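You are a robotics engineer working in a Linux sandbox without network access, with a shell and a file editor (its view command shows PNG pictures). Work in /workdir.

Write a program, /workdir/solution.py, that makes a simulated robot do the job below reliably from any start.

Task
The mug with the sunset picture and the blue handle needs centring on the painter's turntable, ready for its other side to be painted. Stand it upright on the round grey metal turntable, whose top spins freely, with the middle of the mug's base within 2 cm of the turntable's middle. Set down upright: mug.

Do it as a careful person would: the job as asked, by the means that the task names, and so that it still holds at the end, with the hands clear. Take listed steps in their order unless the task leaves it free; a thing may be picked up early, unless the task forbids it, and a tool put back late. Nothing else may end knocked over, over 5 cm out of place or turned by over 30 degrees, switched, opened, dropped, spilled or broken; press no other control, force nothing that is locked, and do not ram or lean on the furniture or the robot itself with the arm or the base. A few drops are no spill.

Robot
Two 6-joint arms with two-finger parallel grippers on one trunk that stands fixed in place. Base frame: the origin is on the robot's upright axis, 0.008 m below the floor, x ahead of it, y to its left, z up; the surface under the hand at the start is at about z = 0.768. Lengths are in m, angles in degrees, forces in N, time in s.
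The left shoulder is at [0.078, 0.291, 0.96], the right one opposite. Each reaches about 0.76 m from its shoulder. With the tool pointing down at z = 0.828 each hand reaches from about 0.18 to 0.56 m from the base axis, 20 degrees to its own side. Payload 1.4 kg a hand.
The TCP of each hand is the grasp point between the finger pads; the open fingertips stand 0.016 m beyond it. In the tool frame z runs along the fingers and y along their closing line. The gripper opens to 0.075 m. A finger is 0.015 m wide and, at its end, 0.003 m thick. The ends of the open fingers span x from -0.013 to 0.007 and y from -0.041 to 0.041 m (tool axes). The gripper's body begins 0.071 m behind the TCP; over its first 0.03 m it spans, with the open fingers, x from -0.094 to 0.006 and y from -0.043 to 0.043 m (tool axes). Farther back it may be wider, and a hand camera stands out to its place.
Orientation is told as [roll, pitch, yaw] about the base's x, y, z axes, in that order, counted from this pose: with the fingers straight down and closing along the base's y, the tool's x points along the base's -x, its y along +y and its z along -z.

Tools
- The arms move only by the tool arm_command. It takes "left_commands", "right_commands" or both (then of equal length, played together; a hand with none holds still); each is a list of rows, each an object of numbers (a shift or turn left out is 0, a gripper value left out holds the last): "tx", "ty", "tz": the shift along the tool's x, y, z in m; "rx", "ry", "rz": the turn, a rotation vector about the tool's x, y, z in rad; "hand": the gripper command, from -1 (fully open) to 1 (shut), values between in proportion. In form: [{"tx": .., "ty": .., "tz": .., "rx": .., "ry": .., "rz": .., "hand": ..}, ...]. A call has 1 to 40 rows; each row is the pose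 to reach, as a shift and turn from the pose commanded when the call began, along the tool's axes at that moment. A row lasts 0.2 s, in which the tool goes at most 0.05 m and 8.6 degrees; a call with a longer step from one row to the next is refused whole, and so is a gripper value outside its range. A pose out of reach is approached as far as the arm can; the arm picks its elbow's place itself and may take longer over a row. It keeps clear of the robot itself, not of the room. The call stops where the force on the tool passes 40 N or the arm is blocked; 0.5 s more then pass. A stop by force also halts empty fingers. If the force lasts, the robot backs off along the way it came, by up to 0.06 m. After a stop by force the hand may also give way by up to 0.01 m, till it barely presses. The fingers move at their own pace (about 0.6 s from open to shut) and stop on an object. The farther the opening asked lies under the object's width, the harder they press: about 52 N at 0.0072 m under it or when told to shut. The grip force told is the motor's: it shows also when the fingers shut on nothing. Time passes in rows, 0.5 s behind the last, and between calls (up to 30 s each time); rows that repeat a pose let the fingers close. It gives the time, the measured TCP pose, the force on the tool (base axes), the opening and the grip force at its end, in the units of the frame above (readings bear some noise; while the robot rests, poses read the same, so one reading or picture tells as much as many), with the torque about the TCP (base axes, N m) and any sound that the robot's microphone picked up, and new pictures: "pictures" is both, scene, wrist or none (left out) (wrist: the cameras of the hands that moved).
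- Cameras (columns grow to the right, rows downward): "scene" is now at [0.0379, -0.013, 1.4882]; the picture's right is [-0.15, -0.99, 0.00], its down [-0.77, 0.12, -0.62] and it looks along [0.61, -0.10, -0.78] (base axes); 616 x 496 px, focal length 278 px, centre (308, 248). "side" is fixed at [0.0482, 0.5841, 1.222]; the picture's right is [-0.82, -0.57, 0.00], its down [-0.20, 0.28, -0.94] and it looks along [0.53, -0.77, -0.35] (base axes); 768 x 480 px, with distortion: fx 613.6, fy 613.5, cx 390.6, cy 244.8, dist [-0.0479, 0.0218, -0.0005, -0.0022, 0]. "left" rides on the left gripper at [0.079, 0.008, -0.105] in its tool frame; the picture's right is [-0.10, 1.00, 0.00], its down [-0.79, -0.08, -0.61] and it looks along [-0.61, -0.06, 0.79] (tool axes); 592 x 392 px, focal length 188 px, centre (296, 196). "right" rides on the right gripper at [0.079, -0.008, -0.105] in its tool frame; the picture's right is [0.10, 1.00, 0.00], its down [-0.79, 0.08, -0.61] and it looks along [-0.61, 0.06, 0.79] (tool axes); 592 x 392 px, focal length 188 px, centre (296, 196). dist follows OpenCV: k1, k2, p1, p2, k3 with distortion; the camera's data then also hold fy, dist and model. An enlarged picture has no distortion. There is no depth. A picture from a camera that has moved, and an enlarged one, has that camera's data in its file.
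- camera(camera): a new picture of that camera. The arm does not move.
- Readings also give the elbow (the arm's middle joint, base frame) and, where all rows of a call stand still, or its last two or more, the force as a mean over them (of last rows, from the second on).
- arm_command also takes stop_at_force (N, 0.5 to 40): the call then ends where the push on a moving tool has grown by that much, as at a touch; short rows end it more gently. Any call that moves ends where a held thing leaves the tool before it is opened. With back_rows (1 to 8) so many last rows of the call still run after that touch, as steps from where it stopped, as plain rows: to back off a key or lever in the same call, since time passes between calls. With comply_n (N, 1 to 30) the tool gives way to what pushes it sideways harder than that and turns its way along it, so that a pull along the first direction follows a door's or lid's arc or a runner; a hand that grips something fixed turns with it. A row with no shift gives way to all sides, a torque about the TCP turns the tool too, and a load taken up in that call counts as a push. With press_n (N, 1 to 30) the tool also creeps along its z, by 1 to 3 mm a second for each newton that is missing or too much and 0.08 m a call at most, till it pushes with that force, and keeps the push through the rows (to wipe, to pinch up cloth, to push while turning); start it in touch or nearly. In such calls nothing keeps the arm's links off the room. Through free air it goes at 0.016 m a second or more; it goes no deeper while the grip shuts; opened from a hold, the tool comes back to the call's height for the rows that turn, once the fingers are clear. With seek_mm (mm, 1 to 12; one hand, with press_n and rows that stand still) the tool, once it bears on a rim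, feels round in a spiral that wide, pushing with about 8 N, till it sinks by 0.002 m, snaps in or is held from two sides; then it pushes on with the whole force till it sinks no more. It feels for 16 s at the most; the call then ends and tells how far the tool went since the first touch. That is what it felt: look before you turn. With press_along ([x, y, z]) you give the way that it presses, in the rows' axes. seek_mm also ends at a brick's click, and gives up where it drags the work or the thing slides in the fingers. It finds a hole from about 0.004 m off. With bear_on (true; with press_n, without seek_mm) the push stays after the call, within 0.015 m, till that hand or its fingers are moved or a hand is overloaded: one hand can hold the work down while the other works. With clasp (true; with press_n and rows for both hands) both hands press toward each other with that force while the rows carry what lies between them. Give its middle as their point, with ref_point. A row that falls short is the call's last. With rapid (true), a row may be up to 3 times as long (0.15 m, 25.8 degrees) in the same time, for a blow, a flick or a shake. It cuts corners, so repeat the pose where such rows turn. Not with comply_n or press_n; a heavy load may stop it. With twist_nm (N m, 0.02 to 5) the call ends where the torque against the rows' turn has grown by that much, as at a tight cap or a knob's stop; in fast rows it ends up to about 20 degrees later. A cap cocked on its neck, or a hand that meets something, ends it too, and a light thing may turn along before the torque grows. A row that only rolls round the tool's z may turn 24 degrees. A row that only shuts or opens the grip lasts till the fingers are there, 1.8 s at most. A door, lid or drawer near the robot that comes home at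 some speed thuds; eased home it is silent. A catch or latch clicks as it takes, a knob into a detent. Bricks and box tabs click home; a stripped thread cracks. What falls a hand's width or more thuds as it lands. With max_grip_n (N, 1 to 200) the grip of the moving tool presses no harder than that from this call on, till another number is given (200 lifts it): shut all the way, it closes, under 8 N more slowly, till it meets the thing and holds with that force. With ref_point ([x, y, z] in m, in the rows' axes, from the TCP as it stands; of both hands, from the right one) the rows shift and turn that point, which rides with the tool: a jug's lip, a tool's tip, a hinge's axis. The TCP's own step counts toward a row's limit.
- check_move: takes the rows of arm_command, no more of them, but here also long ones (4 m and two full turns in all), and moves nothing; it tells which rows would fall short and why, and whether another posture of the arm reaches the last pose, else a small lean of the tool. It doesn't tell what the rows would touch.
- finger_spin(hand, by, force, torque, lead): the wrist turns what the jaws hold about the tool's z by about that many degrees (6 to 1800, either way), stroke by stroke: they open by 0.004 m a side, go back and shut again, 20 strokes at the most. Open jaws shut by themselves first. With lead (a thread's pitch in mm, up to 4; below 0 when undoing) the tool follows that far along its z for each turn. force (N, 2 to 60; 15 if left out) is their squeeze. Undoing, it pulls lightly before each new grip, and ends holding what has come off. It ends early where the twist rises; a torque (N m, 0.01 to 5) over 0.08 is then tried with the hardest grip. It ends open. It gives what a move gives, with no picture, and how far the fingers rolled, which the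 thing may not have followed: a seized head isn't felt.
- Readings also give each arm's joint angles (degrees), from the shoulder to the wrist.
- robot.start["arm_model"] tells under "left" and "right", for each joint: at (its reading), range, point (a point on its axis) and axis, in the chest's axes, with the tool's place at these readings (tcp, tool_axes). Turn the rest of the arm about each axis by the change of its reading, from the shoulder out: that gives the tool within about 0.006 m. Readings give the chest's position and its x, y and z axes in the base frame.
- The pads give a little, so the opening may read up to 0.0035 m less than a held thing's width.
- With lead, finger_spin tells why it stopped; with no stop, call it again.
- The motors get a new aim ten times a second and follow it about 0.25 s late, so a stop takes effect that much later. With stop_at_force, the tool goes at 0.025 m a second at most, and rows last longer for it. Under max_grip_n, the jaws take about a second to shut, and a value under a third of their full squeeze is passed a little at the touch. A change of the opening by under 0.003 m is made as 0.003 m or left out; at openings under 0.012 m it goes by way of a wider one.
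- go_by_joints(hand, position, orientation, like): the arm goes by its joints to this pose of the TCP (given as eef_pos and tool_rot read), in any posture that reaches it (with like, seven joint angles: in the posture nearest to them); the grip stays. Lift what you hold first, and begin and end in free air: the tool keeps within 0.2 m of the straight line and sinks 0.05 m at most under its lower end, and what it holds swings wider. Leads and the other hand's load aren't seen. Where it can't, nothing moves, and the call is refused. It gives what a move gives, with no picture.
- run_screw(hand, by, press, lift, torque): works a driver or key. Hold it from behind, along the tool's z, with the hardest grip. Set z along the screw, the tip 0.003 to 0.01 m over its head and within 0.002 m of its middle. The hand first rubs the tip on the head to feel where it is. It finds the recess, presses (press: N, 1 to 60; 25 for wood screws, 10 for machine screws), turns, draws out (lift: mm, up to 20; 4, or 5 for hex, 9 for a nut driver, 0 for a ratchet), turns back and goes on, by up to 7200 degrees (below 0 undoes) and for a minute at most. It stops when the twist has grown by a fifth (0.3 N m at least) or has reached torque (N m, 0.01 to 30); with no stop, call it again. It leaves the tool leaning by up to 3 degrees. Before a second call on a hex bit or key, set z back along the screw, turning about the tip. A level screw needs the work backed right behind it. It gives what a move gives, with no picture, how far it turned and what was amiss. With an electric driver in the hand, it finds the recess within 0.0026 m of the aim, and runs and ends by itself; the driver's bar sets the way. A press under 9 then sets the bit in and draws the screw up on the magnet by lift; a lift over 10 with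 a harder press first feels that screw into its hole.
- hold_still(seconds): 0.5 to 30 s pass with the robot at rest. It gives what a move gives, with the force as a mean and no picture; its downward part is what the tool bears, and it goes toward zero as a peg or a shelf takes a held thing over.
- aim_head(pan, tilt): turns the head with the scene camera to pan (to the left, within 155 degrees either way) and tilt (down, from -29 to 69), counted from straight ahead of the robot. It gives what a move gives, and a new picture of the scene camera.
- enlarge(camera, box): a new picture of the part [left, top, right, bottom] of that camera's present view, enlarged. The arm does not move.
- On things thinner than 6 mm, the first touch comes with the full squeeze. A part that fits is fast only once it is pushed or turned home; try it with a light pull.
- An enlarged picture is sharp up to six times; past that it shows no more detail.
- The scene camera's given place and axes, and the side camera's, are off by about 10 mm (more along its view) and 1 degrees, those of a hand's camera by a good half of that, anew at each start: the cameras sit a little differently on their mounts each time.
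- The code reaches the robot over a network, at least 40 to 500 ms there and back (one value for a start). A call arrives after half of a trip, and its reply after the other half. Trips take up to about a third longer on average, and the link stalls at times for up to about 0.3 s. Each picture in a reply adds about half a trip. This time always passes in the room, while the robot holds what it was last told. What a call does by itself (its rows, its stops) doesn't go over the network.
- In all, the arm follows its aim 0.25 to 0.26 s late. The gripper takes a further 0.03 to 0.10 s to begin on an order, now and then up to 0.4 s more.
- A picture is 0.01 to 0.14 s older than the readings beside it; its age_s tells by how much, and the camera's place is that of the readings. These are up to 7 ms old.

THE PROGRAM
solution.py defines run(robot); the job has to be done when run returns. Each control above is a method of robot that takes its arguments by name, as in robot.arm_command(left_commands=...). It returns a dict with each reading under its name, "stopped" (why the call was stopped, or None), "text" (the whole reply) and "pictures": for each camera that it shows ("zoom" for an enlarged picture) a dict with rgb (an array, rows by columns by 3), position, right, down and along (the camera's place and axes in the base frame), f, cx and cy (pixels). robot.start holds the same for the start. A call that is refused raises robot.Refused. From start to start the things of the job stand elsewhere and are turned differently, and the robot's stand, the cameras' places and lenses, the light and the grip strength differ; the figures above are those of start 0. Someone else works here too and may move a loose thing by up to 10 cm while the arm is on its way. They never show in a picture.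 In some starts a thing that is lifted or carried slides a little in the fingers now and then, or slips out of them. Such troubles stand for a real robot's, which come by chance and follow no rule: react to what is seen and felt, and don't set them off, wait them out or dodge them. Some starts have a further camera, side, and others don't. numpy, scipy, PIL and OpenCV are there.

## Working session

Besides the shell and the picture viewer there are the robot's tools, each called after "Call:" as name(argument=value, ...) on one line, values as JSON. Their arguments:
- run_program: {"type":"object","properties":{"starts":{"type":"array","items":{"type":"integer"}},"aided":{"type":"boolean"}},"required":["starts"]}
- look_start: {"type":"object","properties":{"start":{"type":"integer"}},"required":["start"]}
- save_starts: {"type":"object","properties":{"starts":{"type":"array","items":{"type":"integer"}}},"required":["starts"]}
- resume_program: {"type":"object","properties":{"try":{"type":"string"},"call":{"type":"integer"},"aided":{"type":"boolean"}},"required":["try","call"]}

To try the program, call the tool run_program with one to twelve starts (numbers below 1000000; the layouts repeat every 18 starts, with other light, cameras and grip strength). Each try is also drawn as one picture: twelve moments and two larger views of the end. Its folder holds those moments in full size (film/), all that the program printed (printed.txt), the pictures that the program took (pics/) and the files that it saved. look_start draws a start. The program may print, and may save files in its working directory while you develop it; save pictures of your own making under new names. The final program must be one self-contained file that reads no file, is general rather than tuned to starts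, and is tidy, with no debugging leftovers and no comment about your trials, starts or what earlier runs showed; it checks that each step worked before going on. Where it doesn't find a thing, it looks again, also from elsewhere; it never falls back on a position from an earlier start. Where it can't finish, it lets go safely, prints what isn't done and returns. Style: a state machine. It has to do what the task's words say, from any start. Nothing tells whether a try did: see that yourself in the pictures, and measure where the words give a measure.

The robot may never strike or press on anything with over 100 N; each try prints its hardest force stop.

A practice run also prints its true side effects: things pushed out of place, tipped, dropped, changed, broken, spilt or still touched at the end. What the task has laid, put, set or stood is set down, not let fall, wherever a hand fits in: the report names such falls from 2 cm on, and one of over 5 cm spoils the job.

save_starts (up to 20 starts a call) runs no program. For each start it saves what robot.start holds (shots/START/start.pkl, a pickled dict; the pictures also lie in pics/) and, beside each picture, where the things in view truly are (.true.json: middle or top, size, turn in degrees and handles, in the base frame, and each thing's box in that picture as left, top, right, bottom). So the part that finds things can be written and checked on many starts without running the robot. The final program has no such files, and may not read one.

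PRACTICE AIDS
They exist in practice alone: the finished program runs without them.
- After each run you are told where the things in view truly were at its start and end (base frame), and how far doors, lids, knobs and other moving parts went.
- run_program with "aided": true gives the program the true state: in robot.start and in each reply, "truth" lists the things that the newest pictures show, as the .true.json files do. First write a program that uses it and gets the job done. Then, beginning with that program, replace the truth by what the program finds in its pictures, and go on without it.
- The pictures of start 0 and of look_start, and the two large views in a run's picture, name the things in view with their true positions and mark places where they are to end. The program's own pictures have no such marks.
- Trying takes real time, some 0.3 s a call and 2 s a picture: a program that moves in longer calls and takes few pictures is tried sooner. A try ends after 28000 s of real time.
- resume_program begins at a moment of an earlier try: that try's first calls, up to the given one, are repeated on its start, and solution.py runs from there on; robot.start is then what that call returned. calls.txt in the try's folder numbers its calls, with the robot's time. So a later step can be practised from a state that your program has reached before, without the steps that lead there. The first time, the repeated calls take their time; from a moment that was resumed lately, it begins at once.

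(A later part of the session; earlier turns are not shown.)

Call:
run_program(starts=[0,1,2,3,4,5,6,7,8], aided=true)

```text
start 0: the program ran to its end; ended at 58 s after 40 calls; force stops 0; side effects: none; picture: runs/008_start0/film.png
truly, at the start (base frame, m): sunset mug middle [0.416, -0.13, 0.816], turned -91.0 degrees; middle of the banding wheel top [0.557, 0.134, 0.83], turned -91.0 degrees; wheel head middle [0.557, 0.134, 0.824], turned to -0.0 degrees (shut 0.0, open 360.0); banding wheel middle [0.557, 0.134, 0.788], turned -91.0 degrees; black paint marker middle [0.556, -0.266, 0.774], turned -91.0 degrees
truly, at the end (base frame, m): sunset mug middle [0.547, 0.153, 0.878], turned -60.0 degrees; middle of the banding wheel top [0.557, 0.134, 0.83], turned -97.0 degrees; black paint marker middle [0.556, -0.266, 0.774], turned -91.0 degrees
truly, parts that move: wheel head turns from 0 (shut) to 360 (open) degrees: -0 at the start, -5.2 to -0 on the way, -5.2 at the end; nib of the black marker slides from 0 (shut) to 3 (open) mm: -0 at the start, -0 to -0 on the way, -0 at the end
survey approach straddle close lift carry align set_down release withdraw survey inspect
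Done: the mug stands on the turntable, 4 mm from its middle.

start 1: the program ran to its end; ended at 54 s after 43 calls; force stops 0; side effects: none; picture: runs/008_start1/film.png
truly, at the start (base frame, m): sunset mug middle [0.398, -0.07, 0.801], turned -88.0 degrees; middle of the banding wheel top [0.593, 0.087, 0.815], turned -88.0 degrees; wheel head middle [0.593, 0.087, 0.809], turned to -0.0 degrees (shut 0.0, open 360.0); banding wheel middle [0.593, 0.087, 0.773], turned -88.0 degrees
truly, at the end (base frame, m): sunset mug middle [0.582, 0.107, 0.863], turned -59.0 degrees; middle of the banding wheel top [0.593, 0.087, 0.815], turned -91.0 degrees
truly, parts that move: wheel head turns from 0 (shut) to 360 (open) degrees: -0 at the start, -2.5 to -0 on the way, -2.5 at the end
survey approach straddle close lift carry align set_down release withdraw survey inspect
Done: the mug stands on the turntable, 4 mm from its middle.

start 2: the program ran to its end; ended at 52 s after 42 calls; force stops 0; side effects: none; picture: runs/008_start2/film.png
truly, at the start (base frame, m): sunset mug middle [0.536, -0.1, 0.801], turned -91.0 degrees; middle of the banding wheel top [0.615, 0.108, 0.815], turned -91.0 degrees; wheel head middle [0.615, 0.108, 0.808], turned to -0.0 degrees (shut 0.0, open 360.0); banding wheel middle [0.615, 0.108, 0.773], turned -91.0 degrees; black paint marker middle [0.619, -0.292, 0.759], turned -91.0 degrees
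truly, at the end (base frame, m): sunset mug middle [0.599, 0.127, 0.863], turned -59.0 degrees; middle of the banding wheel top [0.615, 0.108, 0.815], turned -92.0 degrees
truly, parts that move: wheel head turns from 0 (shut) to 360 (open) degrees: -0 at the start, -1.5 to -0 on the way, -1.5 at the end; nib of the black marker slides from 0 (shut) to 3 (open) mm: -0 at the start, -0 to -0 on the way, -0 at the end
survey approach straddle close lift carry align set_down release withdraw survey inspect
Done: the mug stands on the turntable, 5 mm from its middle.

start 3: the program ran to its end; ended at 65 s after 44 calls; force stops 0; side effects: none; picture: runs/008_start3/film.png
truly, at the start (base frame, m): sunset mug middle [0.426, -0.155, 0.81], turned -92.0 degrees; middle of the banding wheel top [0.557, 0.066, 0.824], turned -92.0 degrees; wheel head middle [0.557, 0.066, 0.817], turned to -0.0 degrees (shut 0.0, open 360.0); banding wheel middle [0.557, 0.066, 0.782], turned -92.0 degrees; black paint marker middle [0.549, -0.334, 0.768], turned -92.0 degrees
truly, at the end (base frame, m): sunset mug middle [0.545, 0.087, 0.872], turned -69.0 degrees; middle of the banding wheel top [0.557, 0.066, 0.824], turned -92.0 degrees; black paint marker middle [0.549, -0.334, 0.768], turned -92.0 degrees
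truly, parts that move: wheel head turns from 0 (shut) to 360 (open) degrees: -0 at the start, -0.1 to -0 on the way, -0.1 at the end; nib of the black marker slides from 0 (shut) to 3 (open) mm: -0 at the start, -0 to -0 on the way, -0 at the end
survey approach straddle close lift carry align set_down release withdraw survey inspect
Done: the mug stands on the turntable, 5 mm from its middle.

start 4: the program ran to its end; ended at 53 s after 44 calls; force stops 0; side effects: none; picture: runs/008_start4/film.png
truly, at the start (base frame, m): sunset mug middle [0.495, -0.129, 0.816], turned -94.0 degrees; middle of the banding wheel top [0.574, 0.098, 0.83], turned -94.0 degrees; wheel head middle [0.574, 0.098, 0.823], turned to -0.0 degrees (shut 0.0, open 360.0); banding wheel middle [0.574, 0.098, 0.788], turned -94.0 degrees; black paint marker middle [0.557, -0.302, 0.774], turned -94.0 degrees
truly, at the end (base frame, m): sunset mug middle [0.562, 0.12, 0.878], turned -67.0 degrees; middle of the banding wheel top [0.574, 0.098, 0.83], turned -92.0 degrees; black paint marker middle [0.557, -0.302, 0.774], turned -94.0 degrees
truly, parts that move: wheel head turns from 0 (shut) to 360 (open) degrees: -0 at the start, -0 to 1.6 on the way, 1.6 at the end; nib of the black marker slides from 0 (shut) to 3 (open) mm: -0 at the start, -0 to -0 on the way, -0 at the end
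survey approach straddle close lift carry align set_down release withdraw survey inspect
Done: the mug stands on the turntable, 5 mm from its middle.

start 5: the program ran to its end; ended at 68 s after 43 calls; force stops 0; side effects: none; picture: runs/008_start5/film.png
truly, at the start (base frame, m): sunset mug middle [0.497, -0.153, 0.804], turned -94.0 degrees; middle of the banding wheel top [0.628, 0.09, 0.818], turned -94.0 degrees; wheel head middle [0.628, 0.09, 0.811], turned to -0.0 degrees (shut 0.0, open 360.0); banding wheel middle [0.628, 0.09, 0.776], turned -94.0 degrees
truly, at the end (base frame, m): sunset mug middle [0.617, 0.108, 0.866], turned -64.0 degrees; middle of the banding wheel top [0.628, 0.09, 0.818], turned -91.0 degrees
truly, parts that move: wheel head turns from 0 (shut) to 360 (open) degrees: -0 at the start, -0 to 3.4 on the way, 3.4 at the end; nib of the black marker slides from 0 (shut) to 3 (open) mm: -0 at the start, -0 to -0 on the way, -0 at the end
survey approach straddle close lift carry align set_down release withdraw survey inspect
Done: the mug stands on the turntable, 3 mm from its middle.

start 6: the program ran to its end; ended at 53 s after 45 calls; force stops 0; side effects: none; picture: runs/008_start6/film.png
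truly, at the start (base frame, m): sunset mug middle [0.536, -0.002, 0.799], turned -85.0 degrees; middle of the banding wheel top [0.576, 0.168, 0.813], turned -85.0 degrees; wheel head middle [0.576, 0.168, 0.806], turned to -0.0 degrees (shut 0.0, open 360.0); banding wheel middle [0.576, 0.168, 0.771], turned -85.0 degrees; black paint marker middle [0.619, -0.23, 0.757], turned -85.0 degrees
truly, at the end (base frame, m): sunset mug middle [0.563, 0.188, 0.861], turned -62.0 degrees; middle of the banding wheel top [0.576, 0.168, 0.813], turned -85.0 degrees
truly, parts that move: wheel head turns from 0 (shut) to 360 (open) degrees: -0 at the start, -0 to 0.4 on the way, 0.4 at the end
survey approach straddle close lift carry align set_down release withdraw survey inspect
Done: the mug stands on the turntable, 4 mm from its middle.

start 7: the program ran to its end; ended at 50 s after 42 calls; force stops 0; side effects: none; picture: runs/008_start7/film.png
truly, at the start (base frame, m): sunset mug middle [0.377, -0.165, 0.809], turned -90.0 degrees; middle of the banding wheel top [0.553, 0.107, 0.823], turned -90.0 degrees; wheel head middle [0.553, 0.107, 0.817], turned to -0.0 degrees (shut 0.0, open 360.0); banding wheel middle [0.553, 0.107, 0.781], turned -90.0 degrees; black paint marker middle [0.558, -0.293, 0.768], turned -90.0 degrees
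truly, at the end (base frame, m): sunset mug middle [0.543, 0.124, 0.871], turned -62.0 degrees; middle of the banding wheel top [0.553, 0.107, 0.823], turned -84.0 degrees; black paint marker middle [0.558, -0.293, 0.768], turned -90.0 degrees
truly, parts that move: wheel head turns from 0 (shut) to 360 (open) degrees: -0 at the start, -0 to 6.5 on the way, 6.5 at the end; nib of the black marker slides from 0 (shut) to 3 (open) mm: -0 at the start, -0 to -0 on the way, -0 at the end
survey approach straddle close lift carry align set_down release withdraw survey inspect
Done: the mug stands on the turntable, 3 mm from its middle.

start 8: the program ran to its end; ended at 52 s after 42 calls; force stops 0; side effects: none; picture: runs/008_start8/film.png
truly, at the start (base frame, m): sunset mug middle [0.469, -0.182, 0.817], turned -88.0 degrees; middle of the banding wheel top [0.542, 0.128, 0.831], turned -88.0 degrees; wheel head middle [0.542, 0.128, 0.825], turned to -0.0 degrees (shut 0.0, open 360.0); banding wheel middle [0.542, 0.128, 0.789], turned -88.0 degrees; black paint marker middle [0.565, -0.271, 0.776], turned -88.0 degrees
truly, at the end (base frame, m): sunset mug middle [0.527, 0.148, 0.879], turned -54.0 degrees; middle of the banding wheel top [0.542, 0.128, 0.831], turned -87.0 degrees; black paint marker middle [0.565, -0.271, 0.776], turned -88.0 degrees
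truly, parts that move: wheel head turns from 0 (shut) to 360 (open) degrees: -0 at the start, -0 to 1 on the way, 0.9 at the end; nib of the black marker slides from 0 (shut) to 3 (open) mm: -0 at the start, -0 to -0 on the way, -0 at the end
survey approach straddle close lift carry align set_down release withdraw survey inspect
Done: the mug stands on the turntable, 4 mm from its middle.
```

Call:
run_program(starts=[9,10,11,12,13,14,15,16,17], aided=true)

```text
start 9: the program ran to its end; ended at 53 s after 43 calls; force stops 0; side effects: none; picture: runs/009_start9/film.png
truly, at the start (base frame, m): sunset mug middle [0.479, -0.135, 0.806], turned -89.0 degrees; middle of the banding wheel top [0.606, 0.156, 0.82], turned -89.0 degrees; wheel head middle [0.606, 0.156, 0.814], turned to -0.0 degrees (shut 0.0, open 360.0); banding wheel middle [0.606, 0.156, 0.778], turned -89.0 degrees
truly, at the end (base frame, m): sunset mug middle [0.593, 0.175, 0.868], turned -58.0 degrees; middle of the banding wheel top [0.606, 0.156, 0.82], turned -86.0 degrees
truly, parts that move: wheel head turns from 0 (shut) to 360 (open) degrees: -0 at the start, -0 to 3.4 on the way, 3.4 at the end; nib of the black marker slides from 0 (shut) to 3 (open) mm: -0 at the start, -0 to -0 on the way, -0 at the end
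survey approach straddle close lift carry align set_down release withdraw survey inspect
Done: the mug stands on the turntable, 2 mm from its middle.

start 10: the program ran to its end; ended at 118 s after 104 calls; force stops 0; side effects: none; picture: runs/009_start10/film.png
truly, at the start (base frame, m): sunset mug middle [0.581, -0.083, 0.806], turned -85.0 degrees; middle of the banding wheel top [0.594, 0.18, 0.82], turned -85.0 degrees; wheel head middle [0.594, 0.18, 0.814], turned to -0.0 degrees (shut 0.0, open 360.0); banding wheel middle [0.594, 0.18, 0.778], turned -85.0 degrees
truly, at the end (base frame, m): sunset mug middle [0.575, 0.19, 0.868], turned -22.0 degrees; middle of the banding wheel top [0.594, 0.18, 0.82], turned -88.0 degrees
truly, parts that move: wheel head turns from 0 (shut) to 360 (open) degrees: -0 at the start, -2.9 to -0 on the way, -2.5 at the end; nib of the black marker slides from 0 (shut) to 3 (open) mm: -0 at the start, -0 to -0 on the way, -0 at the end
survey plan approach straddle close lift carry align set_down release withdraw survey approach straddle close lift carry release withdraw survey approach straddle close lift carry align set_down release withdraw survey inspect
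carry was interrupted: stopped in row 4 (left hand): the held thing left the tool; the commanded pose is now the measured one
Done: the mug stands on the turntable, 2 mm from its middle.

start 11: the program ran to its end; ended at 50 s after 48 calls; force stops 0; side effects: none; picture: runs/009_start11/film.png
truly, at the start (base frame, m): sunset mug middle [0.541, -0.06, 0.811], turned -83.0 degrees; middle of the banding wheel top [0.532, 0.16, 0.825], turned -83.0 degrees; wheel head middle [0.532, 0.16, 0.819], turned to -0.0 degrees (shut 0.0, open 360.0); banding wheel middle [0.532, 0.16, 0.783], turned -83.0 degrees
truly, at the end (base frame, m): sunset mug middle [0.52, 0.178, 0.873], turned -63.0 degrees; middle of the banding wheel top [0.532, 0.16, 0.825], turned -81.0 degrees; wheel head middle [0.532, 0.16, 0.819], turned to 2.5 degrees (shut 0.0, open 360.0)
truly, parts that move: wheel head turns from 0 (shut) to 360 (open) degrees: -0 at the start, -0 to 2.5 on the way, 2.5 at the end
survey approach straddle close lift carry align set_down release withdraw survey inspect
Done: the mug stands on the turntable, 3 mm from its middle.

start 12: the program ran to its end; ended at 217 s after 157 calls; force stops 0; side effects: none; picture: runs/009_start12/film.png
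truly, at the start (base frame, m): sunset mug middle [0.492, -0.194, 0.808], turned -88.0 degrees; middle of the banding wheel top [0.598, 0.095, 0.822], turned -88.0 degrees; wheel head middle [0.598, 0.095, 0.816], turned to -0.0 degrees (shut 0.0, open 360.0); banding wheel middle [0.598, 0.095, 0.78], turned -88.0 degrees
truly, at the end (base frame, m): sunset mug middle [0.581, 0.106, 0.87], turned -33.0 degrees; middle of the banding wheel top [0.598, 0.095, 0.822], turned -94.0 degrees
truly, parts that move: wheel head turns from 0 (shut) to 360 (open) degrees: -0 at the start, -6.2 to -0 on the way, -6.2 at the end; nib of the black marker slides from 0 (shut) to 3 (open) mm: -0 at the start, -0 to -0 on the way, -0 at the end
survey plan approach straddle close lift carry align set_down align set_down align set_down release withdraw survey approach straddle close lift carry release withdraw survey approach straddle close lift carry align set_down release withdraw survey inspect
carry was interrupted: stopped in row 5 (left hand): the held thing left the tool; the commanded pose is now the measured one
Done: the mug stands on the turntable, 1 mm from its middle.

start 13: the program ran to its end; ended at 67 s after 44 calls; force stops 0; side effects: none; picture: runs/009_start13/film.png
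truly, at the start (base frame, m): sunset mug middle [0.502, -0.138, 0.8], turned -92.0 degrees; middle of the banding wheel top [0.619, 0.075, 0.814], turned -92.0 degrees; wheel head middle [0.619, 0.075, 0.807], turned to -0.0 degrees (shut 0.0, open 360.0); banding wheel middle [0.619, 0.075, 0.772], turned -92.0 degrees; black paint marker middle [0.614, -0.325, 0.758], turned -92.0 degrees
truly, at the end (base frame, m): sunset mug middle [0.61, 0.09, 0.862], turned -66.0 degrees; middle of the banding wheel top [0.619, 0.075, 0.814], turned -83.0 degrees
truly, parts that move: wheel head turns from 0 (shut) to 360 (open) degrees: -0 at the start, -0 to 9.1 on the way, 9.1 at the end; nib of the black marker slides from 0 (shut) to 3 (open) mm: -0 at the start, -0 to -0 on the way, -0 at the end
survey approach straddle close lift carry align set_down release withdraw survey inspect
Done: the mug stands on the turntable, 4 mm from its middle.

start 14: the program ran to its end; ended at 104 s after 85 calls; force stops 0; side effects: none; picture: runs/009_start14/film.png
truly, at the start (base frame, m): sunset mug middle [0.521, -0.2, 0.8], turned -89.0 degrees; middle of the banding wheel top [0.57, 0.1, 0.814], turned -89.0 degrees; wheel head middle [0.57, 0.1, 0.808], turned to -0.0 degrees (shut 0.0, open 360.0); banding wheel middle [0.57, 0.1, 0.772], turned -89.0 degrees; black paint marker middle [0.583, -0.3, 0.759], turned -89.0 degrees
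truly, at the end (base frame, m): sunset mug middle [0.551, 0.114, 0.862], turned -40.0 degrees; middle of the banding wheel top [0.57, 0.1, 0.814], turned -88.0 degrees
truly, parts that move: wheel head turns from 0 (shut) to 360 (open) degrees: -0 at the start, -0 to 0.9 on the way, 0.9 at the end; nib of the black marker slides from 0 (shut) to 3 (open) mm: -0 at the start, -0 to -0 on the way, -0 at the end
survey plan approach straddle close lift carry align set_down release withdraw survey approach straddle close lift carry align set_down release withdraw survey inspect
Done: the mug stands on the turntable, 3 mm from its middle.

start 15: the program ran to its end; ended at 53 s after 43 calls; force stops 0; side effects: none; picture: runs/009_start15/film.png
truly, at the start (base frame, m): sunset mug middle [0.478, -0.196, 0.816], turned -97.0 degrees; middle of the banding wheel top [0.615, 0.07, 0.83], turned -97.0 degrees; black paint marker middle [0.576, -0.328, 0.775], turned -97.0 degrees; wheel head middle [0.615, 0.07, 0.824], turned to -0.0 degrees (shut 0.0, open 360.0); banding wheel middle [0.615, 0.07, 0.788], turned -97.0 degrees
truly, at the end (base frame, m): sunset mug middle [0.602, 0.09, 0.878], turned -55.0 degrees; middle of the banding wheel top [0.615, 0.07, 0.83], turned -103.0 degrees; black paint marker middle [0.576, -0.328, 0.775], turned -97.0 degrees
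truly, parts that move: wheel head turns from 0 (shut) to 360 (open) degrees: -0 at the start, -6.3 to -0 on the way, -6.3 at the end; nib of the black marker slides from 0 (shut) to 3 (open) mm: -0 at the start, -0 to -0 on the way, -0 at the end
survey approach straddle close lift carry align set_down release withdraw survey inspect
Done: the mug stands on the turntable, 2 mm from its middle.

start 16: the program ran to its end; ended at 55 s after 42 calls; force stops 0; side effects: none; picture: runs/009_start16/film.png
truly, at the start (base frame, m): sunset mug middle [0.49, -0.132, 0.8], turned -89.0 degrees; middle of the banding wheel top [0.571, 0.116, 0.814], turned -89.0 degrees; wheel head middle [0.571, 0.116, 0.808], turned to -0.0 degrees (shut 0.0, open 360.0); banding wheel middle [0.571, 0.116, 0.772], turned -89.0 degrees; black paint marker middle [0.587, -0.284, 0.758], turned -89.0 degrees
truly, at the end (base frame, m): sunset mug middle [0.559, 0.134, 0.862], turned -65.0 degrees; middle of the banding wheel top [0.571, 0.116, 0.814], turned -87.0 degrees
truly, parts that move: wheel head turns from 0 (shut) to 360 (open) degrees: -0 at the start, -0 to 2 on the way, 2 at the end; nib of the black marker slides from 0 (shut) to 3 (open) mm: -0 at the start, -0 to -0 on the way, -0 at the end
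survey approach straddle close lift carry align set_down release withdraw survey inspect
Done: the mug stands on the turntable, 3 mm from its middle.

start 17: the program ran to its end; ended at 58 s after 47 calls; force stops 0; side effects: none; picture: runs/009_start17/film.png
truly, at the start (base frame, m): sunset mug middle [0.529, -0.132, 0.807], turned -89.0 degrees; middle of the banding wheel top [0.561, 0.09, 0.821], turned -89.0 degrees; wheel head middle [0.561, 0.09, 0.814], turned to -0.0 degrees (shut 0.0, open 360.0); banding wheel middle [0.561, 0.09, 0.779], turned -89.0 degrees; black paint marker middle [0.578, -0.309, 0.765], turned -89.0 degrees
truly, at the end (base frame, m): sunset mug middle [0.551, 0.11, 0.869], turned -70.0 degrees; middle of the banding wheel top [0.561, 0.09, 0.821], turned -95.0 degrees; black paint marker middle [0.578, -0.309, 0.765], turned -89.0 degrees
truly, parts that move: wheel head turns from 0 (shut) to 360 (open) degrees: -0 at the start, -6.3 to -0 on the way, -6.3 at the end; nib of the black marker slides from 0 (shut) to 3 (open) mm: -0 at the start, -0 to -0 on the way, -0 at the end
survey approach straddle close lift carry align set_down release withdraw survey inspect
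Done: the mug stands on the turntable, 3 mm from its middle.
```

```bash
cd /workdir && cut -c1-150 runs/009_start10/trace.txt
```

```text
#1 survey/move l t3 [250 440 1028] [1 0 0] o75.0 | mug [583 -104 758] y-85 t0 w-85 
#2 survey/move r t4 [249 -440 1026] [0 1 0] o75.0 | mug [583 -104 758] y-85 t0 w-85 
    measure_mug base [595 -96 775] lean [-0.2 -0.7] h99
    measure_wheel [602 188 840]
    best_pinch None
    best_pinch None
    best_pinch ('left', 52, 1, 0)
    best_pinch ('right', 28, -1, 0)
#7 approach/move r t10 [588 -140 951] [  0 -28  17] o75.0 | mug [583 -104 758] y-85 t0 w-85 
#8 approach/look r t10 [588 -140 951] [  0 -28  17] o75.0 | mug [583 -104 758] y-85 t0 w-85 
    measure_mug base [582 -111 757] lean [0.9 2.3] h96
    measure_mug base [595 -96 775] lean [-0.1 -0.7] h99
    best_pinch ('right', 28, -1, 0)
#10 approach/move r t12 [594 -141 894] [ -2 -28  18] o75.0 | mug [583 -104 758] y-85 t0 w-85 
#11 approach/look r t13 [594 -141 894] [ -2 -28  18] o75.0 | mug [583 -104 758] y-85 t0 w-85 
    measure_mug base [582 -108 757] lean [1.2 2.3] h96
#12 straddle/grip r t14 [593 -141 893] [ -2 -28  18] o45.0 | mug [583 -104 758] y-85 t0 w-85 
#13 straddle/move r t15 [592 -140 882] [ -2 -28  18] o45.0 | mug [583 -104 758] y-85 t0 w-85 
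    measure_mug base [596 -96 774] lean [-0.1 -0.7] h99
#15 straddle/move r t17 [594 -139 846] [ -2 -29  18] o45.0 | mug [583 -104 758] y-85 t0 w-85 
    measure_mug base [595 -96 775] lean [ 0.  -0.8] h99
#17 straddle/move r t18 [594 -139 846] [ -2 -29  18] o45.0 | mug [583 -104 758] y-85 t0 w-85 
#18 straddle/move r t19 [592 -140 837] [ -2 -28  18] o45.0 | mug [583 -104 758] y-85 t0 w-85 
#19 close/grip r t20 [591 -141 837] [ -2 -28  18] o6.5 | mug [581 -103 761] y-83 t3 w-85 
#20 lift/move r t21 [589 -144 852] [ -3 -27  18] o6.5 | mug [577 -106 774] y-83 t3 w-85 
#21 lift/move r t22 [589 -143 856] [ -3 -27  18] o6.5 | mug [578 -106 778] y-83 t3 w-85 
#22 lift/move r t23 [592 -142 866] [ -3 -28  18] o6.5 | mug [580 -104 789] y-83 t3 w-85 
    measure_mug base [592 -95 803] lean [ 0.9 -3.1] h96
#24 carry/move r t26 [513 -43 869] [ -6 -28  32] o6.5 | mug [492 -9 788] y-70 t0 w-85 
    measure_mug base [504 -2 802] lean [-0.4 -0.5] h114
#26 align/move r t27 [516 -43 867] [ -6 -29  32] o6.5 | mug [495 -8 786] y-70 t1 w-85 
#27 align/move r t28 [515 -44 866] [ -6 -29  32] o6.5 | mug [494 -8 785] y-70 t1 w-85 
#28 align/move r t29 [515 -45 862] [ -6 -28  32] o6.5 | mug [494 -10 781] y-70 t1 w-85 
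#29 align/move r t30 [514 -46 858] [ -6 -28  32] o6.5 | mug [493 -11 777] y-70 t1 w-85 
    measure_mug base [504 -5 793] lean [-0.3  0.4] h110
#31 set_down/move r t31 [516 -48 848] [ -6 -28  32] o6.5 | mug [495 -13 767] y-70 t1 w-85 
#32 set_down/move r t33 [513 -49 839] [ -6 -27  32] o6.5 | mug [492 -15 759] y-70 t1 w-85 
    measure_mug None
#34 release/grip r t35 [514 -48 838] [ -6 -28  32] o45.3 | mug [492 -16 758] y-70 t0 w-85 
#35 withdraw/move r t36 [511 -49 883] [ -6 -27  32] o45.3 | mug [492 -16 758] y-70 t0 w-85 
#36 withdraw/move r t37 [514 -48 893] [ -6 -28  32] o45.3 | mug [492 -16 758] y-70 t0 w-85 
#37 survey/move r t39 [514 -49 992] [ -6 -28  32] o45.3 | mug [492 -16 758] y-70 t0 w-85 
#38 survey/move r t43 [249 -440 1027] [0 0 0] o45.3 | mug [492 -16 758] y-70 t0 w-85 
    measure_mug base [503 -9 774] lean [-0.3 -0.5] h113
    measure_wheel [602 188 840]
    best_pinch ('left', 32, 1, 0)
    best_pinch None
#42 approach/move l t49 [521 25 944] [  0 -32 -31] o75.0 | mug [492 -16 758] y-70 t0 w-85 
#43 approach/look l t50 [521 25 944] [  0 -32 -31] o75.0 | mug [492 -16 758] y-70 t0 w-85 
    measure_mug base [493 -23 759] lean [-0.1  1. ] h110
    measure_mug base [503 -9 774] lean [-0.3 -0.5] h113
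    best_pinch ('left', 32, 1, 0)
#45 approach/move l t51 [512 15 897] [ -1 -32 -32] o75.0 | mug [492 -16 758] y-70 t0 w-85 
#46 approach/look l t52 [512 15 897] [ -1 -32 -32] o75.0 | mug [492 -16 758] y-70 t0 w-85 
    measure_mug base [490 -20 761] lean [1.2 0.1] h109
#47 straddle/grip l t53 [512 14 897] [ -1 -32 -32] o45.0 | mug [492 -16 758] y-70 t0 w-85 
#48 straddle/move l t54 [512 14 891] [ -1 -32 -32] o45.0 | mug [492 -16 758] y-70 t0 w-85 
#49 straddle/move l t55 [511 14 884] [ -1 -32 -32] o45.0 | mug [492 -16 758] y-70 t0 w-85 
    measure_mug base [503 -9 774] lean [-0.3 -0.6] h113
#51 straddle/move l t57 [511 13 840] [ -1 -32 -32] o45.0 | mug [492 -16 758] y-70 t0 w-85 
    measure_mug base [503 -9 774] lean [-0.3 -0.5] h113
#53 straddle/move l t58 [512 13 840] [ -1 -32 -32] o45.0 | mug [492 -16 758] y-70 t0 w-85 
#54 close/grip l t59 [512 14 838] [  0 -32 -32] o6.5 | mug [492 -17 759] y-69 t1 w-85 
#55 lift/move l t61 [509 17 845] [  0 -31 -33] o6.5 | mug [487 -12 764] y-69 t2 w-85 
#56 lift/move l t62 [515 14 866] [  0 -32 -33] o6.5 | mug [494 -16 785] y-69 t1 w-85 
    measure_mug None
#58 carry/move l t64 [535 30 957] [  0 -37 -30] o0.0 | mug [530 0 758] y-41 t0 w-85 stopped in row 4 (left hand): the held thing left the tool; the co
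carry was interrupted: stopped in row 4 (left hand): the held thing left the tool; the commanded pose is now the measured one
#59 release/grip l t65 [535 29 958] [  0 -37 -30] o45.0 | mug [530 0 758] y-41 t0 w-85 
#60 withdraw/move l t67 [535 29 1018] [  0 -37 -30] o45.0 | mug [530 0 758] y-41 t0 w-85 
#61 survey/move l t71 [252 438 1029] [0 0 0] o45.0 | mug [530 0 758] y-41 t0 w-85 
    measure_mug base [541 7 775] lean [-0.3 -0.4] h140
    measure_wheel [602 188 840]
    best_pinch ('left', 28, 1, 0)
    best_pinch None
#65 approach/grip l t74 [252 438 1028] [0 0 0] o75.0 | mug [530 0 758] y-41 t0 w-85 
#66 approach/move l t78 [546 31 934] [  0 -29 -28] o75.0 | mug [530 0 758] y-41 t0 w-85 
#67 approach/look l t79 [546 31 934] [  0 -29 -28] o75.0 | mug [530 0 758] y-41 t0 w-85 
    measure_mug base [530 -5 760] lean [0.3 0.5] h138
    measure_mug base [541 7 775] lean [-0.3 -0.4] h140
    best_pinch ('left', 28, 1, 0)
#69 approach/move l t80 [545 31 888] [ -1 -28 -28] o75.0 | mug [530 0 758] y-41 t0 w-85 
#70 approach/look l t81 [545 32 887] [ -1 -28 -28] o75.0 | mug [530 0 758] y-41 t0 w-85 
    measure_mug base [530 -3 761] lean [0.7 0.2] h143
#71 straddle/grip l t82 [545 32 886] [ -1 -27 -28] o45.0 | mug [530 0 758] y-41 t0 w-85 
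#72 straddle/move l t83 [546 32 881] [ -1 -28 -28] o45.0 | mug [530 0 758] y-41 t0 w-85 
    measure_mug base [542 7 774] lean [-0.3 -0.4] h140
#74 straddle/move l t85 [548 31 848] [ -1 -29 -28] o45.0 | mug [530 0 758] y-41 t0 w-85 
    measure_mug base [534 7 779] lean [ 1.8 -0.6] h139
#76 straddle/move l t86 [548 31 848] [ -1 -29 -28] o45.0 | mug [530 0 758] y-41 t0 w-85 
#77 straddle/move l t87 [547 32 840] [  0 -28 -29] o45.0 | mug [530 0 758] y-41 t0 w-85 
#78 close/grip l t89 [546 33 838] [  0 -28 -29] o6.5 | mug [527 -1 759] y-44 t2 w-85 
#79 lift/move l t90 [545 36 853] [  0 -27 -29] o6.5 | mug [525 3 773] y-44 t2 w-85 
#80 lift/move l t91 [546 34 860] [  0 -27 -29] o6.5 | mug [527 1 779] y-44 t2 w-85 
    measure_mug None
#82 carry/move l t92 [547 36 930] [  0 -28 -29] o6.2 | mug [529 0 848] y-43 t4 w-85 
    measure_mug base [543 3 865] lean [-2.4  3.2] h139
#84 carry/move l t96 [595 220 942] [  2 -26 -10] o5.9 | mug [590 181 859] y-23 t2 w-85 
    measure_wheel [601 188 840]
    measure_mug base [600 188 879] lean [-1.9  0.9] h160
#86 align/move l t97 [599 219 928] [  3 -24 -10] o5.9 | mug [594 182 844] y-23 t1 w-85 
#87 align/move l t98 [600 219 923] [  3 -24 -10] o5.9 | mug [595 183 840] y-23 t0 w-85 
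#88 align/move l t99 [600 220 921] [  3 -24 -10] o5.9 | mug [595 183 837] y-23 t0 w-85 
    measure_wheel [601 188 840]
    measure_mug base [602 190 857] lean [ 0.1 -0. ] h158
#90 set_down/move l t100 [599 219 905] [  3 -23 -10] o5.9 | mug [593 183 822] y-23 t1 w-85 
#91 set_down/move l t101 [599 219 905] [  3 -23 -10] o5.9 | mug [594 182 821] y-23 t1 w-87 
#92 set_down/move l t103 [599 219 904] [  3 -24 -10] o5.9 | mug [594 182 820] y-23 t0 w-88 
    measure_wheel [601 188 841]
    measure_mug base [602 190 840] lean [-0.2 -0.1] h158
#94 release/grip l t105 [599 220 904] [  3 -24 -10] o45.0 | mug [594 182 820] y-22 t0 w-88 
#95 withdraw/move l t107 [588 221 960] [  3 -24 -10] o45.0 | mug [594 182 820] y-22 t0 w-88 
#96 withdraw/move l t108 [586 222 952] [  3 -23 -10] o45.0 | mug [594 182 820] y-22 t0 w-88 
#97 withdraw/move l t109 [587 221 960] [  3 -24 -10] o45.0 | mug [594 182 820] y-22 t0 w-88 
#98 survey/move l t110 [572 224 978] [  3 -23 -10] o45.0 | mug [594 182 820] y-22 t0 w-88 
#99 survey/move l t113 [254 438 1029] [0 0 0] o45.0 | mug [594 182 820] y-22 t0 w-88 
    measure_mug base [602 190 840] lean [ 0.  -0.3] h158
    measure_wheel [601 188 841]
    measure_wheel [601 188 841]
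    measure_mug base [602 190 840] lean [ 0.  -0.3] h158
Done: the mug stands on the turntable, 2 mm from its middle.
```

```bash
cd /workdir && cut -c1-150 runs/009_start12/trace.txt | head -170
```

```text
#1 survey/move l t3 [249 441 1028] [1 0 0] o74.9 | mug [493 -215 760] y-88 t0 w-88 
#2 survey/move r t4 [249 -442 1024] [0 1 0] o74.9 | mug [493 -215 760] y-88 t0 w-88 
    measure_mug base [502 -220 758] lean [-0.7 -0.7] h93
    measure_wheel [608 90 824]
    best_pinch None
    best_pinch None
    best_pinch ('left', 56, 1, 0)
    best_pinch ('right', 28, -1, 0)
#7 approach/move r t10 [497 -259 927] [  0 -28   6] o74.9 | mug [493 -215 760] y-88 t0 w-88 
#8 approach/look r t11 [497 -259 927] [  0 -28   6] o74.9 | mug [493 -215 760] y-88 t0 w-88 
    measure_mug base [493 -222 758] lean [0.5 3.7] h93
    measure_mug base [502 -220 758] lean [-0.7 -0.7] h93
    best_pinch ('right', 28, -1, 0)
#10 approach/move r t13 [496 -249 899] [ -4 -28   8] o74.9 | mug [493 -215 760] y-88 t0 w-88 
#11 approach/look r t14 [496 -249 899] [ -4 -28   8] o74.9 | mug [493 -215 760] y-88 t0 w-88 
    measure_mug base [494 -220 759] lean [0.6 3.6] h93
#12 straddle/grip r t15 [496 -249 899] [ -4 -28   8] o45.0 | mug [493 -215 760] y-88 t0 w-88 
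#13 straddle/move r t16 [497 -249 890] [ -4 -28   8] o45.0 | mug [493 -215 760] y-88 t0 w-88 
#14 straddle/move r t17 [495 -249 886] [ -4 -28   8] o45.0 | mug [493 -215 760] y-88 t0 w-88 
    measure_mug base [502 -220 758] lean [-0.7 -0.7] h93
#16 straddle/move r t19 [495 -249 839] [ -4 -28   8] o45.0 | mug [493 -215 760] y-88 t0 w-88 
    measure_mug base [502 -220 758] lean [-0.7 -0.7] h93
#18 straddle/move r t21 [495 -249 839] [ -4 -28   8] o45.0 | mug [493 -215 760] y-88 t0 w-88 
#19 close/grip r t22 [494 -250 838] [ -4 -28   9] o6.5 | mug [490 -214 762] y-85 t2 w-88 
#20 lift/move r t24 [491 -251 854] [ -5 -27   9] o6.5 | mug [486 -216 776] y-85 t2 w-88 
#21 lift/move r t25 [494 -251 862] [ -5 -28   9] o6.5 | mug [489 -215 784] y-85 t2 w-88 
    measure_mug base [497 -220 781] lean [ 0.4 -1.7] h97
#23 carry/move r t28 [463 -95 876] [ -7 -29  30] o6.5 | mug [445 -65 794] y-64 t1 w-88 
    measure_mug base [456 -70 790] lean [-1.2  0.2] h115
#25 align/move r t29 [464 -95 871] [ -7 -29  30] o6.5 | mug [447 -64 790] y-64 t1 w-88 
#26 align/move r t30 [460 -96 860] [ -7 -28  30] o6.5 | mug [442 -66 779] y-64 t1 w-88 
    measure_mug base [469 -72 683] lean [20.4 -3.7] h103
#28 align/move r t34 [381 -83 933] [-23 -41  42] o6.0 | mug [377 -52 837] y-65 t21 w-88 
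#29 align/move r t35 [382 -84 937] [-24 -42  42] o6.0 | mug [379 -54 841] y-66 t22 w-88 
#30 align/move r t36 [383 -85 938] [-25 -42  42] o6.0 | mug [380 -55 842] y-66 t22 w-88 
#31 align/move r t37 [383 -85 939] [-25 -42  42] o6.0 | mug [380 -55 842] y-66 t22 w-88 
    measure_mug base [406 -45 842] lean [-21.2  -6.8] h-104
#33 align/move r t41 [465 -98 899] [-15 -23  33] o6.0 | mug [451 -69 805] y-66 t9 w-88 
#34 align/move r t42 [464 -98 892] [-15 -22  33] o6.0 | mug [448 -70 799] y-66 t9 w-88 
#35 align/move r t43 [464 -99 888] [-15 -21  34] o6.0 | mug [447 -71 795] y-65 t9 w-88 
    measure_mug base [457 -83 795] lean [-0.8  8.7] h113
#37 align/move r t45 [460 -100 855] [ -7 -23  30] o6.0 | mug [443 -68 770] y-65 t2 w-88 
#38 align/move r t46 [460 -99 861] [ -7 -24  30] o6.0 | mug [443 -67 776] y-65 t1 w-88 
    measure_mug base [451 -74 699] lean [23.8 -2.8] h95
#40 align/move r t50 [395 -88 926] [-24 -42  42] o6.0 | mug [392 -58 831] y-66 t22 w-88 
#41 align/move r t51 [396 -90 929] [-25 -42  42] o6.0 | mug [394 -59 832] y-66 t23 w-88 
#42 set_down/move r t52 [396 -89 924] [-25 -43  42] o6.0 | mug [395 -58 829] y-66 t23 w-88 
#43 set_down/move r t53 [396 -89 924] [-26 -43  42] o6.0 | mug [395 -59 828] y-66 t24 w-88 
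#44 set_down/move r t56 [388 -97 902] [-26 -39  42] o6.0 | mug [384 -68 805] y-65 t21 w-88 
    measure_mug base [413 -76 810] lean [-22.9   4.8] h112
#46 set_down/move r t59 [425 -106 867] [ -5 -23  31] o6.0 | mug [406 -74 784] y-64 t2 w-88 
    measure_mug base [414 -80 702] lean [23.8 -4. ] h97
#48 align/move r t63 [395 -85 930] [-25 -39  42] o6.0 | mug [391 -56 833] y-65 t21 w-88 
#49 align/move r t64 [396 -85 932] [-26 -40  42] o6.0 | mug [392 -56 834] y-66 t22 w-88 
    measure_mug base [422 -62 839] lean [-23.3   3.2] h113
#51 align/move r t68 [463 -101 872] [ -7 -24  30] o6.0 | mug [447 -68 788] y-66 t1 w-88 
#52 align/move r t69 [463 -98 867] [ -6 -23  30] o6.0 | mug [446 -66 783] y-66 t2 w-88 
    measure_mug base [456 -72 702] lean [25.3 -3.5] h94
#54 align/move r t73 [389 -87 925] [-25 -41  42] o6.0 | mug [385 -58 828] y-65 t22 w-88 
#55 align/move r t74 [389 -89 929] [-26 -42  43] o6.0 | mug [388 -59 831] y-66 t23 w-88 
    measure_mug base [417 -67 840] lean [-25.2   3.8] h114
#57 align/move r t78 [463 -100 868] [ -6 -24  29] o6.0 | mug [447 -67 784] y-66 t1 w-88 
#58 align/move r t79 [464 -99 863] [ -5 -23  29] o6.0 | mug [446 -66 781] y-66 t2 w-88 
    measure_mug base [460 -72 694] lean [25.4 -4.7] h93
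#60 align/move r t83 [383 -85 928] [-25 -41  42] o6.0 | mug [380 -55 831] y-66 t22 w-88 
#61 align/move r t84 [384 -86 931] [-26 -42  42] o6.0 | mug [381 -56 833] y-66 t23 w-88 
#62 align/move r t86 [383 -86 935] [-26 -42  43] o6.0 | mug [382 -56 837] y-66 t24 w-88 
#63 set_down/move r t87 [383 -86 930] [-26 -43  43] o6.0 | mug [381 -56 833] y-67 t24 w-88 
#64 set_down/move r t88 [383 -87 926] [-27 -42  43] o6.0 | mug [381 -57 828] y-67 t24 w-88 
#65 set_down/move r t90 [374 -93 904] [-26 -39  43] o6.0 | mug [370 -66 805] y-65 t21 w-88 
    measure_mug base [398 -73 811] lean [-22.7   5. ] h115
#67 set_down/move r t94 [411 -102 866] [ -6 -24  33] o6.0 | mug [392 -70 782] y-63 t2 w-88 
    measure_mug base [400 -74 700] lean [21.8 -4.7] h101
#69 align/move r t97 [400 -84 942] [-24 -37  41] o6.0 | mug [394 -56 843] y-66 t19 w-88 
#70 align/move r t98 [401 -84 948] [-25 -38  41] o6.0 | mug [397 -56 849] y-66 t21 w-88 
    measure_mug base [428 -60 851] lean [-22.7   2.5] h117
#72 align/move r t102 [462 -100 879] [ -8 -22  30] o6.0 | mug [445 -68 792] y-67 t3 w-88 
#73 align/move r t103 [462 -99 872] [ -7 -21  30] o6.0 | mug [444 -68 787] y-66 t4 w-88 
    measure_mug base [451 -75 783] lean [2.6 2.3] h114
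#75 align/move r t105 [460 -99 857] [ -7 -23  30] o6.0 | mug [443 -67 771] y-66 t2 w-88 
#76 align/move r t106 [460 -98 861] [ -7 -24  30] o6.0 | mug [443 -66 776] y-66 t1 w-88 
    measure_mug base [456 -73 691] lean [23.2 -3.1] h94
#78 align/move r t110 [389 -85 934] [-24 -41  42] o6.0 | mug [385 -55 838] y-65 t21 w-88 
#79 align/move r t111 [388 -88 934] [-25 -42  42] o6.0 | mug [386 -58 837] y-66 t22 w-88 
    measure_mug base [417 -60 842] lean [-24.9   0.3] h114
#81 align/move r t115 [462 -100 875] [ -7 -22  30] o5.7 | mug [445 -69 784] y-68 t3 w-88 
#82 align/move r t116 [463 -100 868] [ -7 -21  30] o5.7 | mug [445 -68 778] y-68 t4 w-88 
#83 set_down/move r t118 [464 -98 862] [ -7 -22  30] o5.7 | mug [447 -67 772] y-68 t4 w-88 
#84 set_down/move r t118 [463 -98 858] [ -6 -21  30] o5.7 | mug [445 -66 768] y-68 t4 w-88 
#85 set_down/move r t120 [461 -98 852] [ -7 -21  30] o5.7 | mug [443 -67 762] y-68 t4 w-88 
    measure_mug None
#87 release/grip r t123 [461 -98 852] [ -7 -21  30] o45.0 | mug [441 -70 760] y-63 t0 w-88 
#88 withdraw/move r t125 [459 -100 898] [ -7 -20  30] o45.0 | mug [441 -70 760] y-63 t0 w-88 
#89 survey/move r t127 [458 -101 987] [ -7 -20  30] o45.0 | mug [441 -70 760] y-63 t0 w-88 
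#90 survey/move r t130 [249 -438 1028] [0 0 0] o45.0 | mug [441 -70 760] y-63 t0 w-88 
    measure_mug base [450 -74 757] lean [-0.6 -0.4] h118
    measure_wheel [608 90 824]
    best_pinch ('left', 38, 1, 0)
    best_pinch None
#94 approach/move l t137 [470 -42 928] [  0 -38 -39] o74.9 | mug [435 -120 760] y-63 t0 w-88 
#95 approach/look l t138 [471 -42 929] [  0 -38 -39] o74.9 | mug [435 -120 760] y-63 t0 w-88 
    measure_mug base [435 -124 764] lean [-0.6 -0.9] h116
    measure_mug base [443 -124 757] lean [-0.6 -0.5] h116
    best_pinch ('left', 38, 1, 0)
#97 approach/move l t140 [459 -99 938] [  1 -39 -45] o74.9 | mug [435 -120 760] y-63 t0 w-88 
#98 approach/look l t141 [459 -100 938] [  1 -39 -45] o74.9 | mug [435 -120 760] y-63 t0 w-88 
    measure_mug base [437 -124 765] lean [-1.  -0.1] h114
    measure_mug base [443 -124 757] lean [-0.6 -0.6] h116
    best_pinch ('left', 36, 1, 0)
#100 approach/move l t143 [458 -98 907] [  1 -37 -45] o74.9 | mug [435 -120 760] y-63 t0 w-88 
#101 approach/look l t144 [458 -98 906] [  1 -37 -45] o74.9 | mug [435 -120 760] y-63 t0 w-88 
    measure_mug base [437 -123 765] lean [-0.5 -0.5] h115
#102 straddle/grip l t145 [458 -98 906] [  1 -37 -45] o45.0 | mug [435 -120 760] y-63 t0 w-88 
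#103 straddle/move l t146 [460 -99 898] [  1 -37 -45] o45.0 | mug [435 -120 760] y-63 t0 w-88 
#104 straddle/move l t147 [460 -97 890] [  1 -36 -45] o45.0 | mug [435 -120 760] y-63 t0 w-88 
    measure_mug base [443 -124 757] lean [-0.6 -0.7] h116
#106 straddle/move l t149 [461 -97 846] [  1 -36 -45] o45.0 | mug [435 -120 760] y-63 t0 w-88 
    measure_mug base [444 -124 757] lean [-0.7 -0.6] h116
#108 straddle/move l t151 [461 -97 846] [  1 -36 -45] o45.0 | mug [435 -120 760] y-63 t0 w-88 
#109 close/grip l t152 [462 -97 845] [  1 -36 -45] o6.8 | mug [434 -121 760] y-63 t0 w-88 
#110 lift/move l t154 [460 -94 857] [  1 -35 -45] o6.8 | mug [430 -117 770] y-64 t2 w-88 
#111 lift/move l t155 [463 -96 868] [  1 -36 -45] o6.8 | mug [435 -119 782] y-63 t1 w-88 
    measure_mug base [444 -123 778] lean [-0.4 -1.2] h116
#113 carry/move l t157 [504 -57 944] [  1 -40 -39] o0.0 | mug [476 -95 760] y-53 t0 w-88 stopped in row 5 (left hand): the held thing left the tool; t
carry was interrupted: stopped in row 5 (left hand): the held thing left the tool; the commanded pose is now the measured one
#114 release/grip l t159 [504 -57 944] [  1 -40 -39] o45.0 | mug [476 -95 760] y-53 t0 w-88 
#115 withdraw/move l t161 [504 -56 1004] [  1 -41 -39] o45.0 | mug [476 -95 760] y-53 t0 w-88 
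#116 survey/move l t165 [249 438 1028] [0 0 0] o45.0 | mug [476 -95 760] y-53 t0 w-88 
    measure_mug base [485 -99 759] lean [-0.5 -0.4] h126
    measure_wheel [608 90 824]
    best_pinch ('left', 36, 1, 0)
    best_pinch None
#120 approach/grip l t168 [249 438 1028] [0 0 0] o74.9 | mug [476 -95 760] y-53 t0 w-88 
#121 approach/move l t173 [500 -68 939] [ -1 -36 -39] o74.9 | mug [476 -95 760] y-53 t0 w-88 
#122 approach/look l t174 [500 -68 939] [ -1 -36 -39] o74.9 | mug [476 -95 760] y-53 t0 w-88 
    measure_mug base [478 -98 764] lean [-1.2 -0.4] h127
    measure_mug base [485 -99 758] lean [-0.5 -0.4] h126
    best_pinch ('left', 36, 1, 0)
#124 approach/move l t176 [499 -70 904] [  1 -36 -40] o74.9 | mug [476 -95 760] y-53 t0 w-88 
#125 approach/look l t177 [499 -70 904] [  1 -36 -40] o74.9 | mug [476 -95 760] y-53 t0 w-88 
    measure_mug base [476 -97 765] lean [-0.1 -1. ] h123
#126 straddle/grip l t178 [498 -69 902] [  1 -36 -40] o45.0 | mug [476 -95 760] y-53 t0 w-88 
#127 straddle/move l t179 [499 -71 899] [  1 -37 -40] o45.0 | mug [476 -95 760] y-53 t0 w-88 
#128 straddle/move l t180 [498 -70 889] [  1 -36 -41] o45.0 | mug [476 -95 760] y-53 t0 w-88 
    measure_mug base [485 -99 758] lean [-0.5 -0.4] h126
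#130 straddle/move l t183 [499 -72 845] [  1 -36 -41] o45.0 | mug [476 -95 760] y-53 t0 w-88 
    measure_mug base [485 -99 758] lean [-0.6 -0.4] h126
#132 straddle/move l t184 [498 -71 843] [  1 -36 -41] o45.0 | mug [476 -95 760] y-53 t0 w-88 
#133 close/grip l t186 [498 -70 843] [  1 -36 -41] o7.3 | mug [474 -94 761] y-56 t1 w-88 
#134 lift/move l t187 [498 -67 855] [  2 -35 -41] o7.3 | mug [472 -90 771] y-56 t1 w-88 
#135 lift/move l t188 [500 -69 864] [  2 -35 -41] o7.3 | mug [474 -92 780] y-56 t0 w-88 
    measure_mug None
#137 carry/move l t190 [516 -42 932] [  2 -36 -38] o7.3 | mug [491 -71 848] y-53 t1 w-88 
    measure_mug base [500 -77 845] lean [-0.8  0.1] h125
#139 carry/move l t194 [612 130 949] [  2 -36 -19] o7.3 | mug [600 95 868] y-33 t1 w-88 
#140 carry/move l t195 [612 130 942] [  2 -36 -18] o7.3 | mug [599 95 862] y-33 t1 w-88 
    measure_wheel [608 90 824]
    measure_mug base [609 88 863] lean [-0.6  0.8] h144
#142 align/move l t197 [611 130 924] [  2 -35 -19] o7.0 | mug [598 96 843] y-33 t1 w-88 
#143 align/move l t198 [613 130 923] [  2 -36 -19] o7.0 | mug [600 95 843] y-33 t1 w-88 
#144 align/move l t199 [612 131 919] [  2 -35 -19] o7.0 | mug [598 96 839] y-33 t1 w-88 
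    measure_wheel [608 90 824]
    measure_mug base [608 90 840] lean [0.1 0.3] h144
#146 set_down/move l t200 [612 131 910] [  2 -35 -19] o7.0 | mug [599 96 830] y-33 t1 w-88 
#147 set_down/move l t202 [612 130 902] [  2 -35 -19] o7.0 | mug [599 96 822] y-33 t1 w-94 
    measure_wheel [608 90 824]
    measure_mug base [609 90 824] lean [-0.2  0.3] h149
#149 release/grip l t205 [612 130 902] [  2 -35 -19] o45.0 | mug [599 95 822] y-33 t0 w-94 
#150 withdraw/move l t207 [612 130 963] [  2 -36 -19] o45.0 | mug [599 95 822] y-33 t0 w-94 
#151 survey/move l t208 [610 131 992] [  2 -36 -19] o45.0 | mug [599 95 822] y-33 t0 w-94 
```

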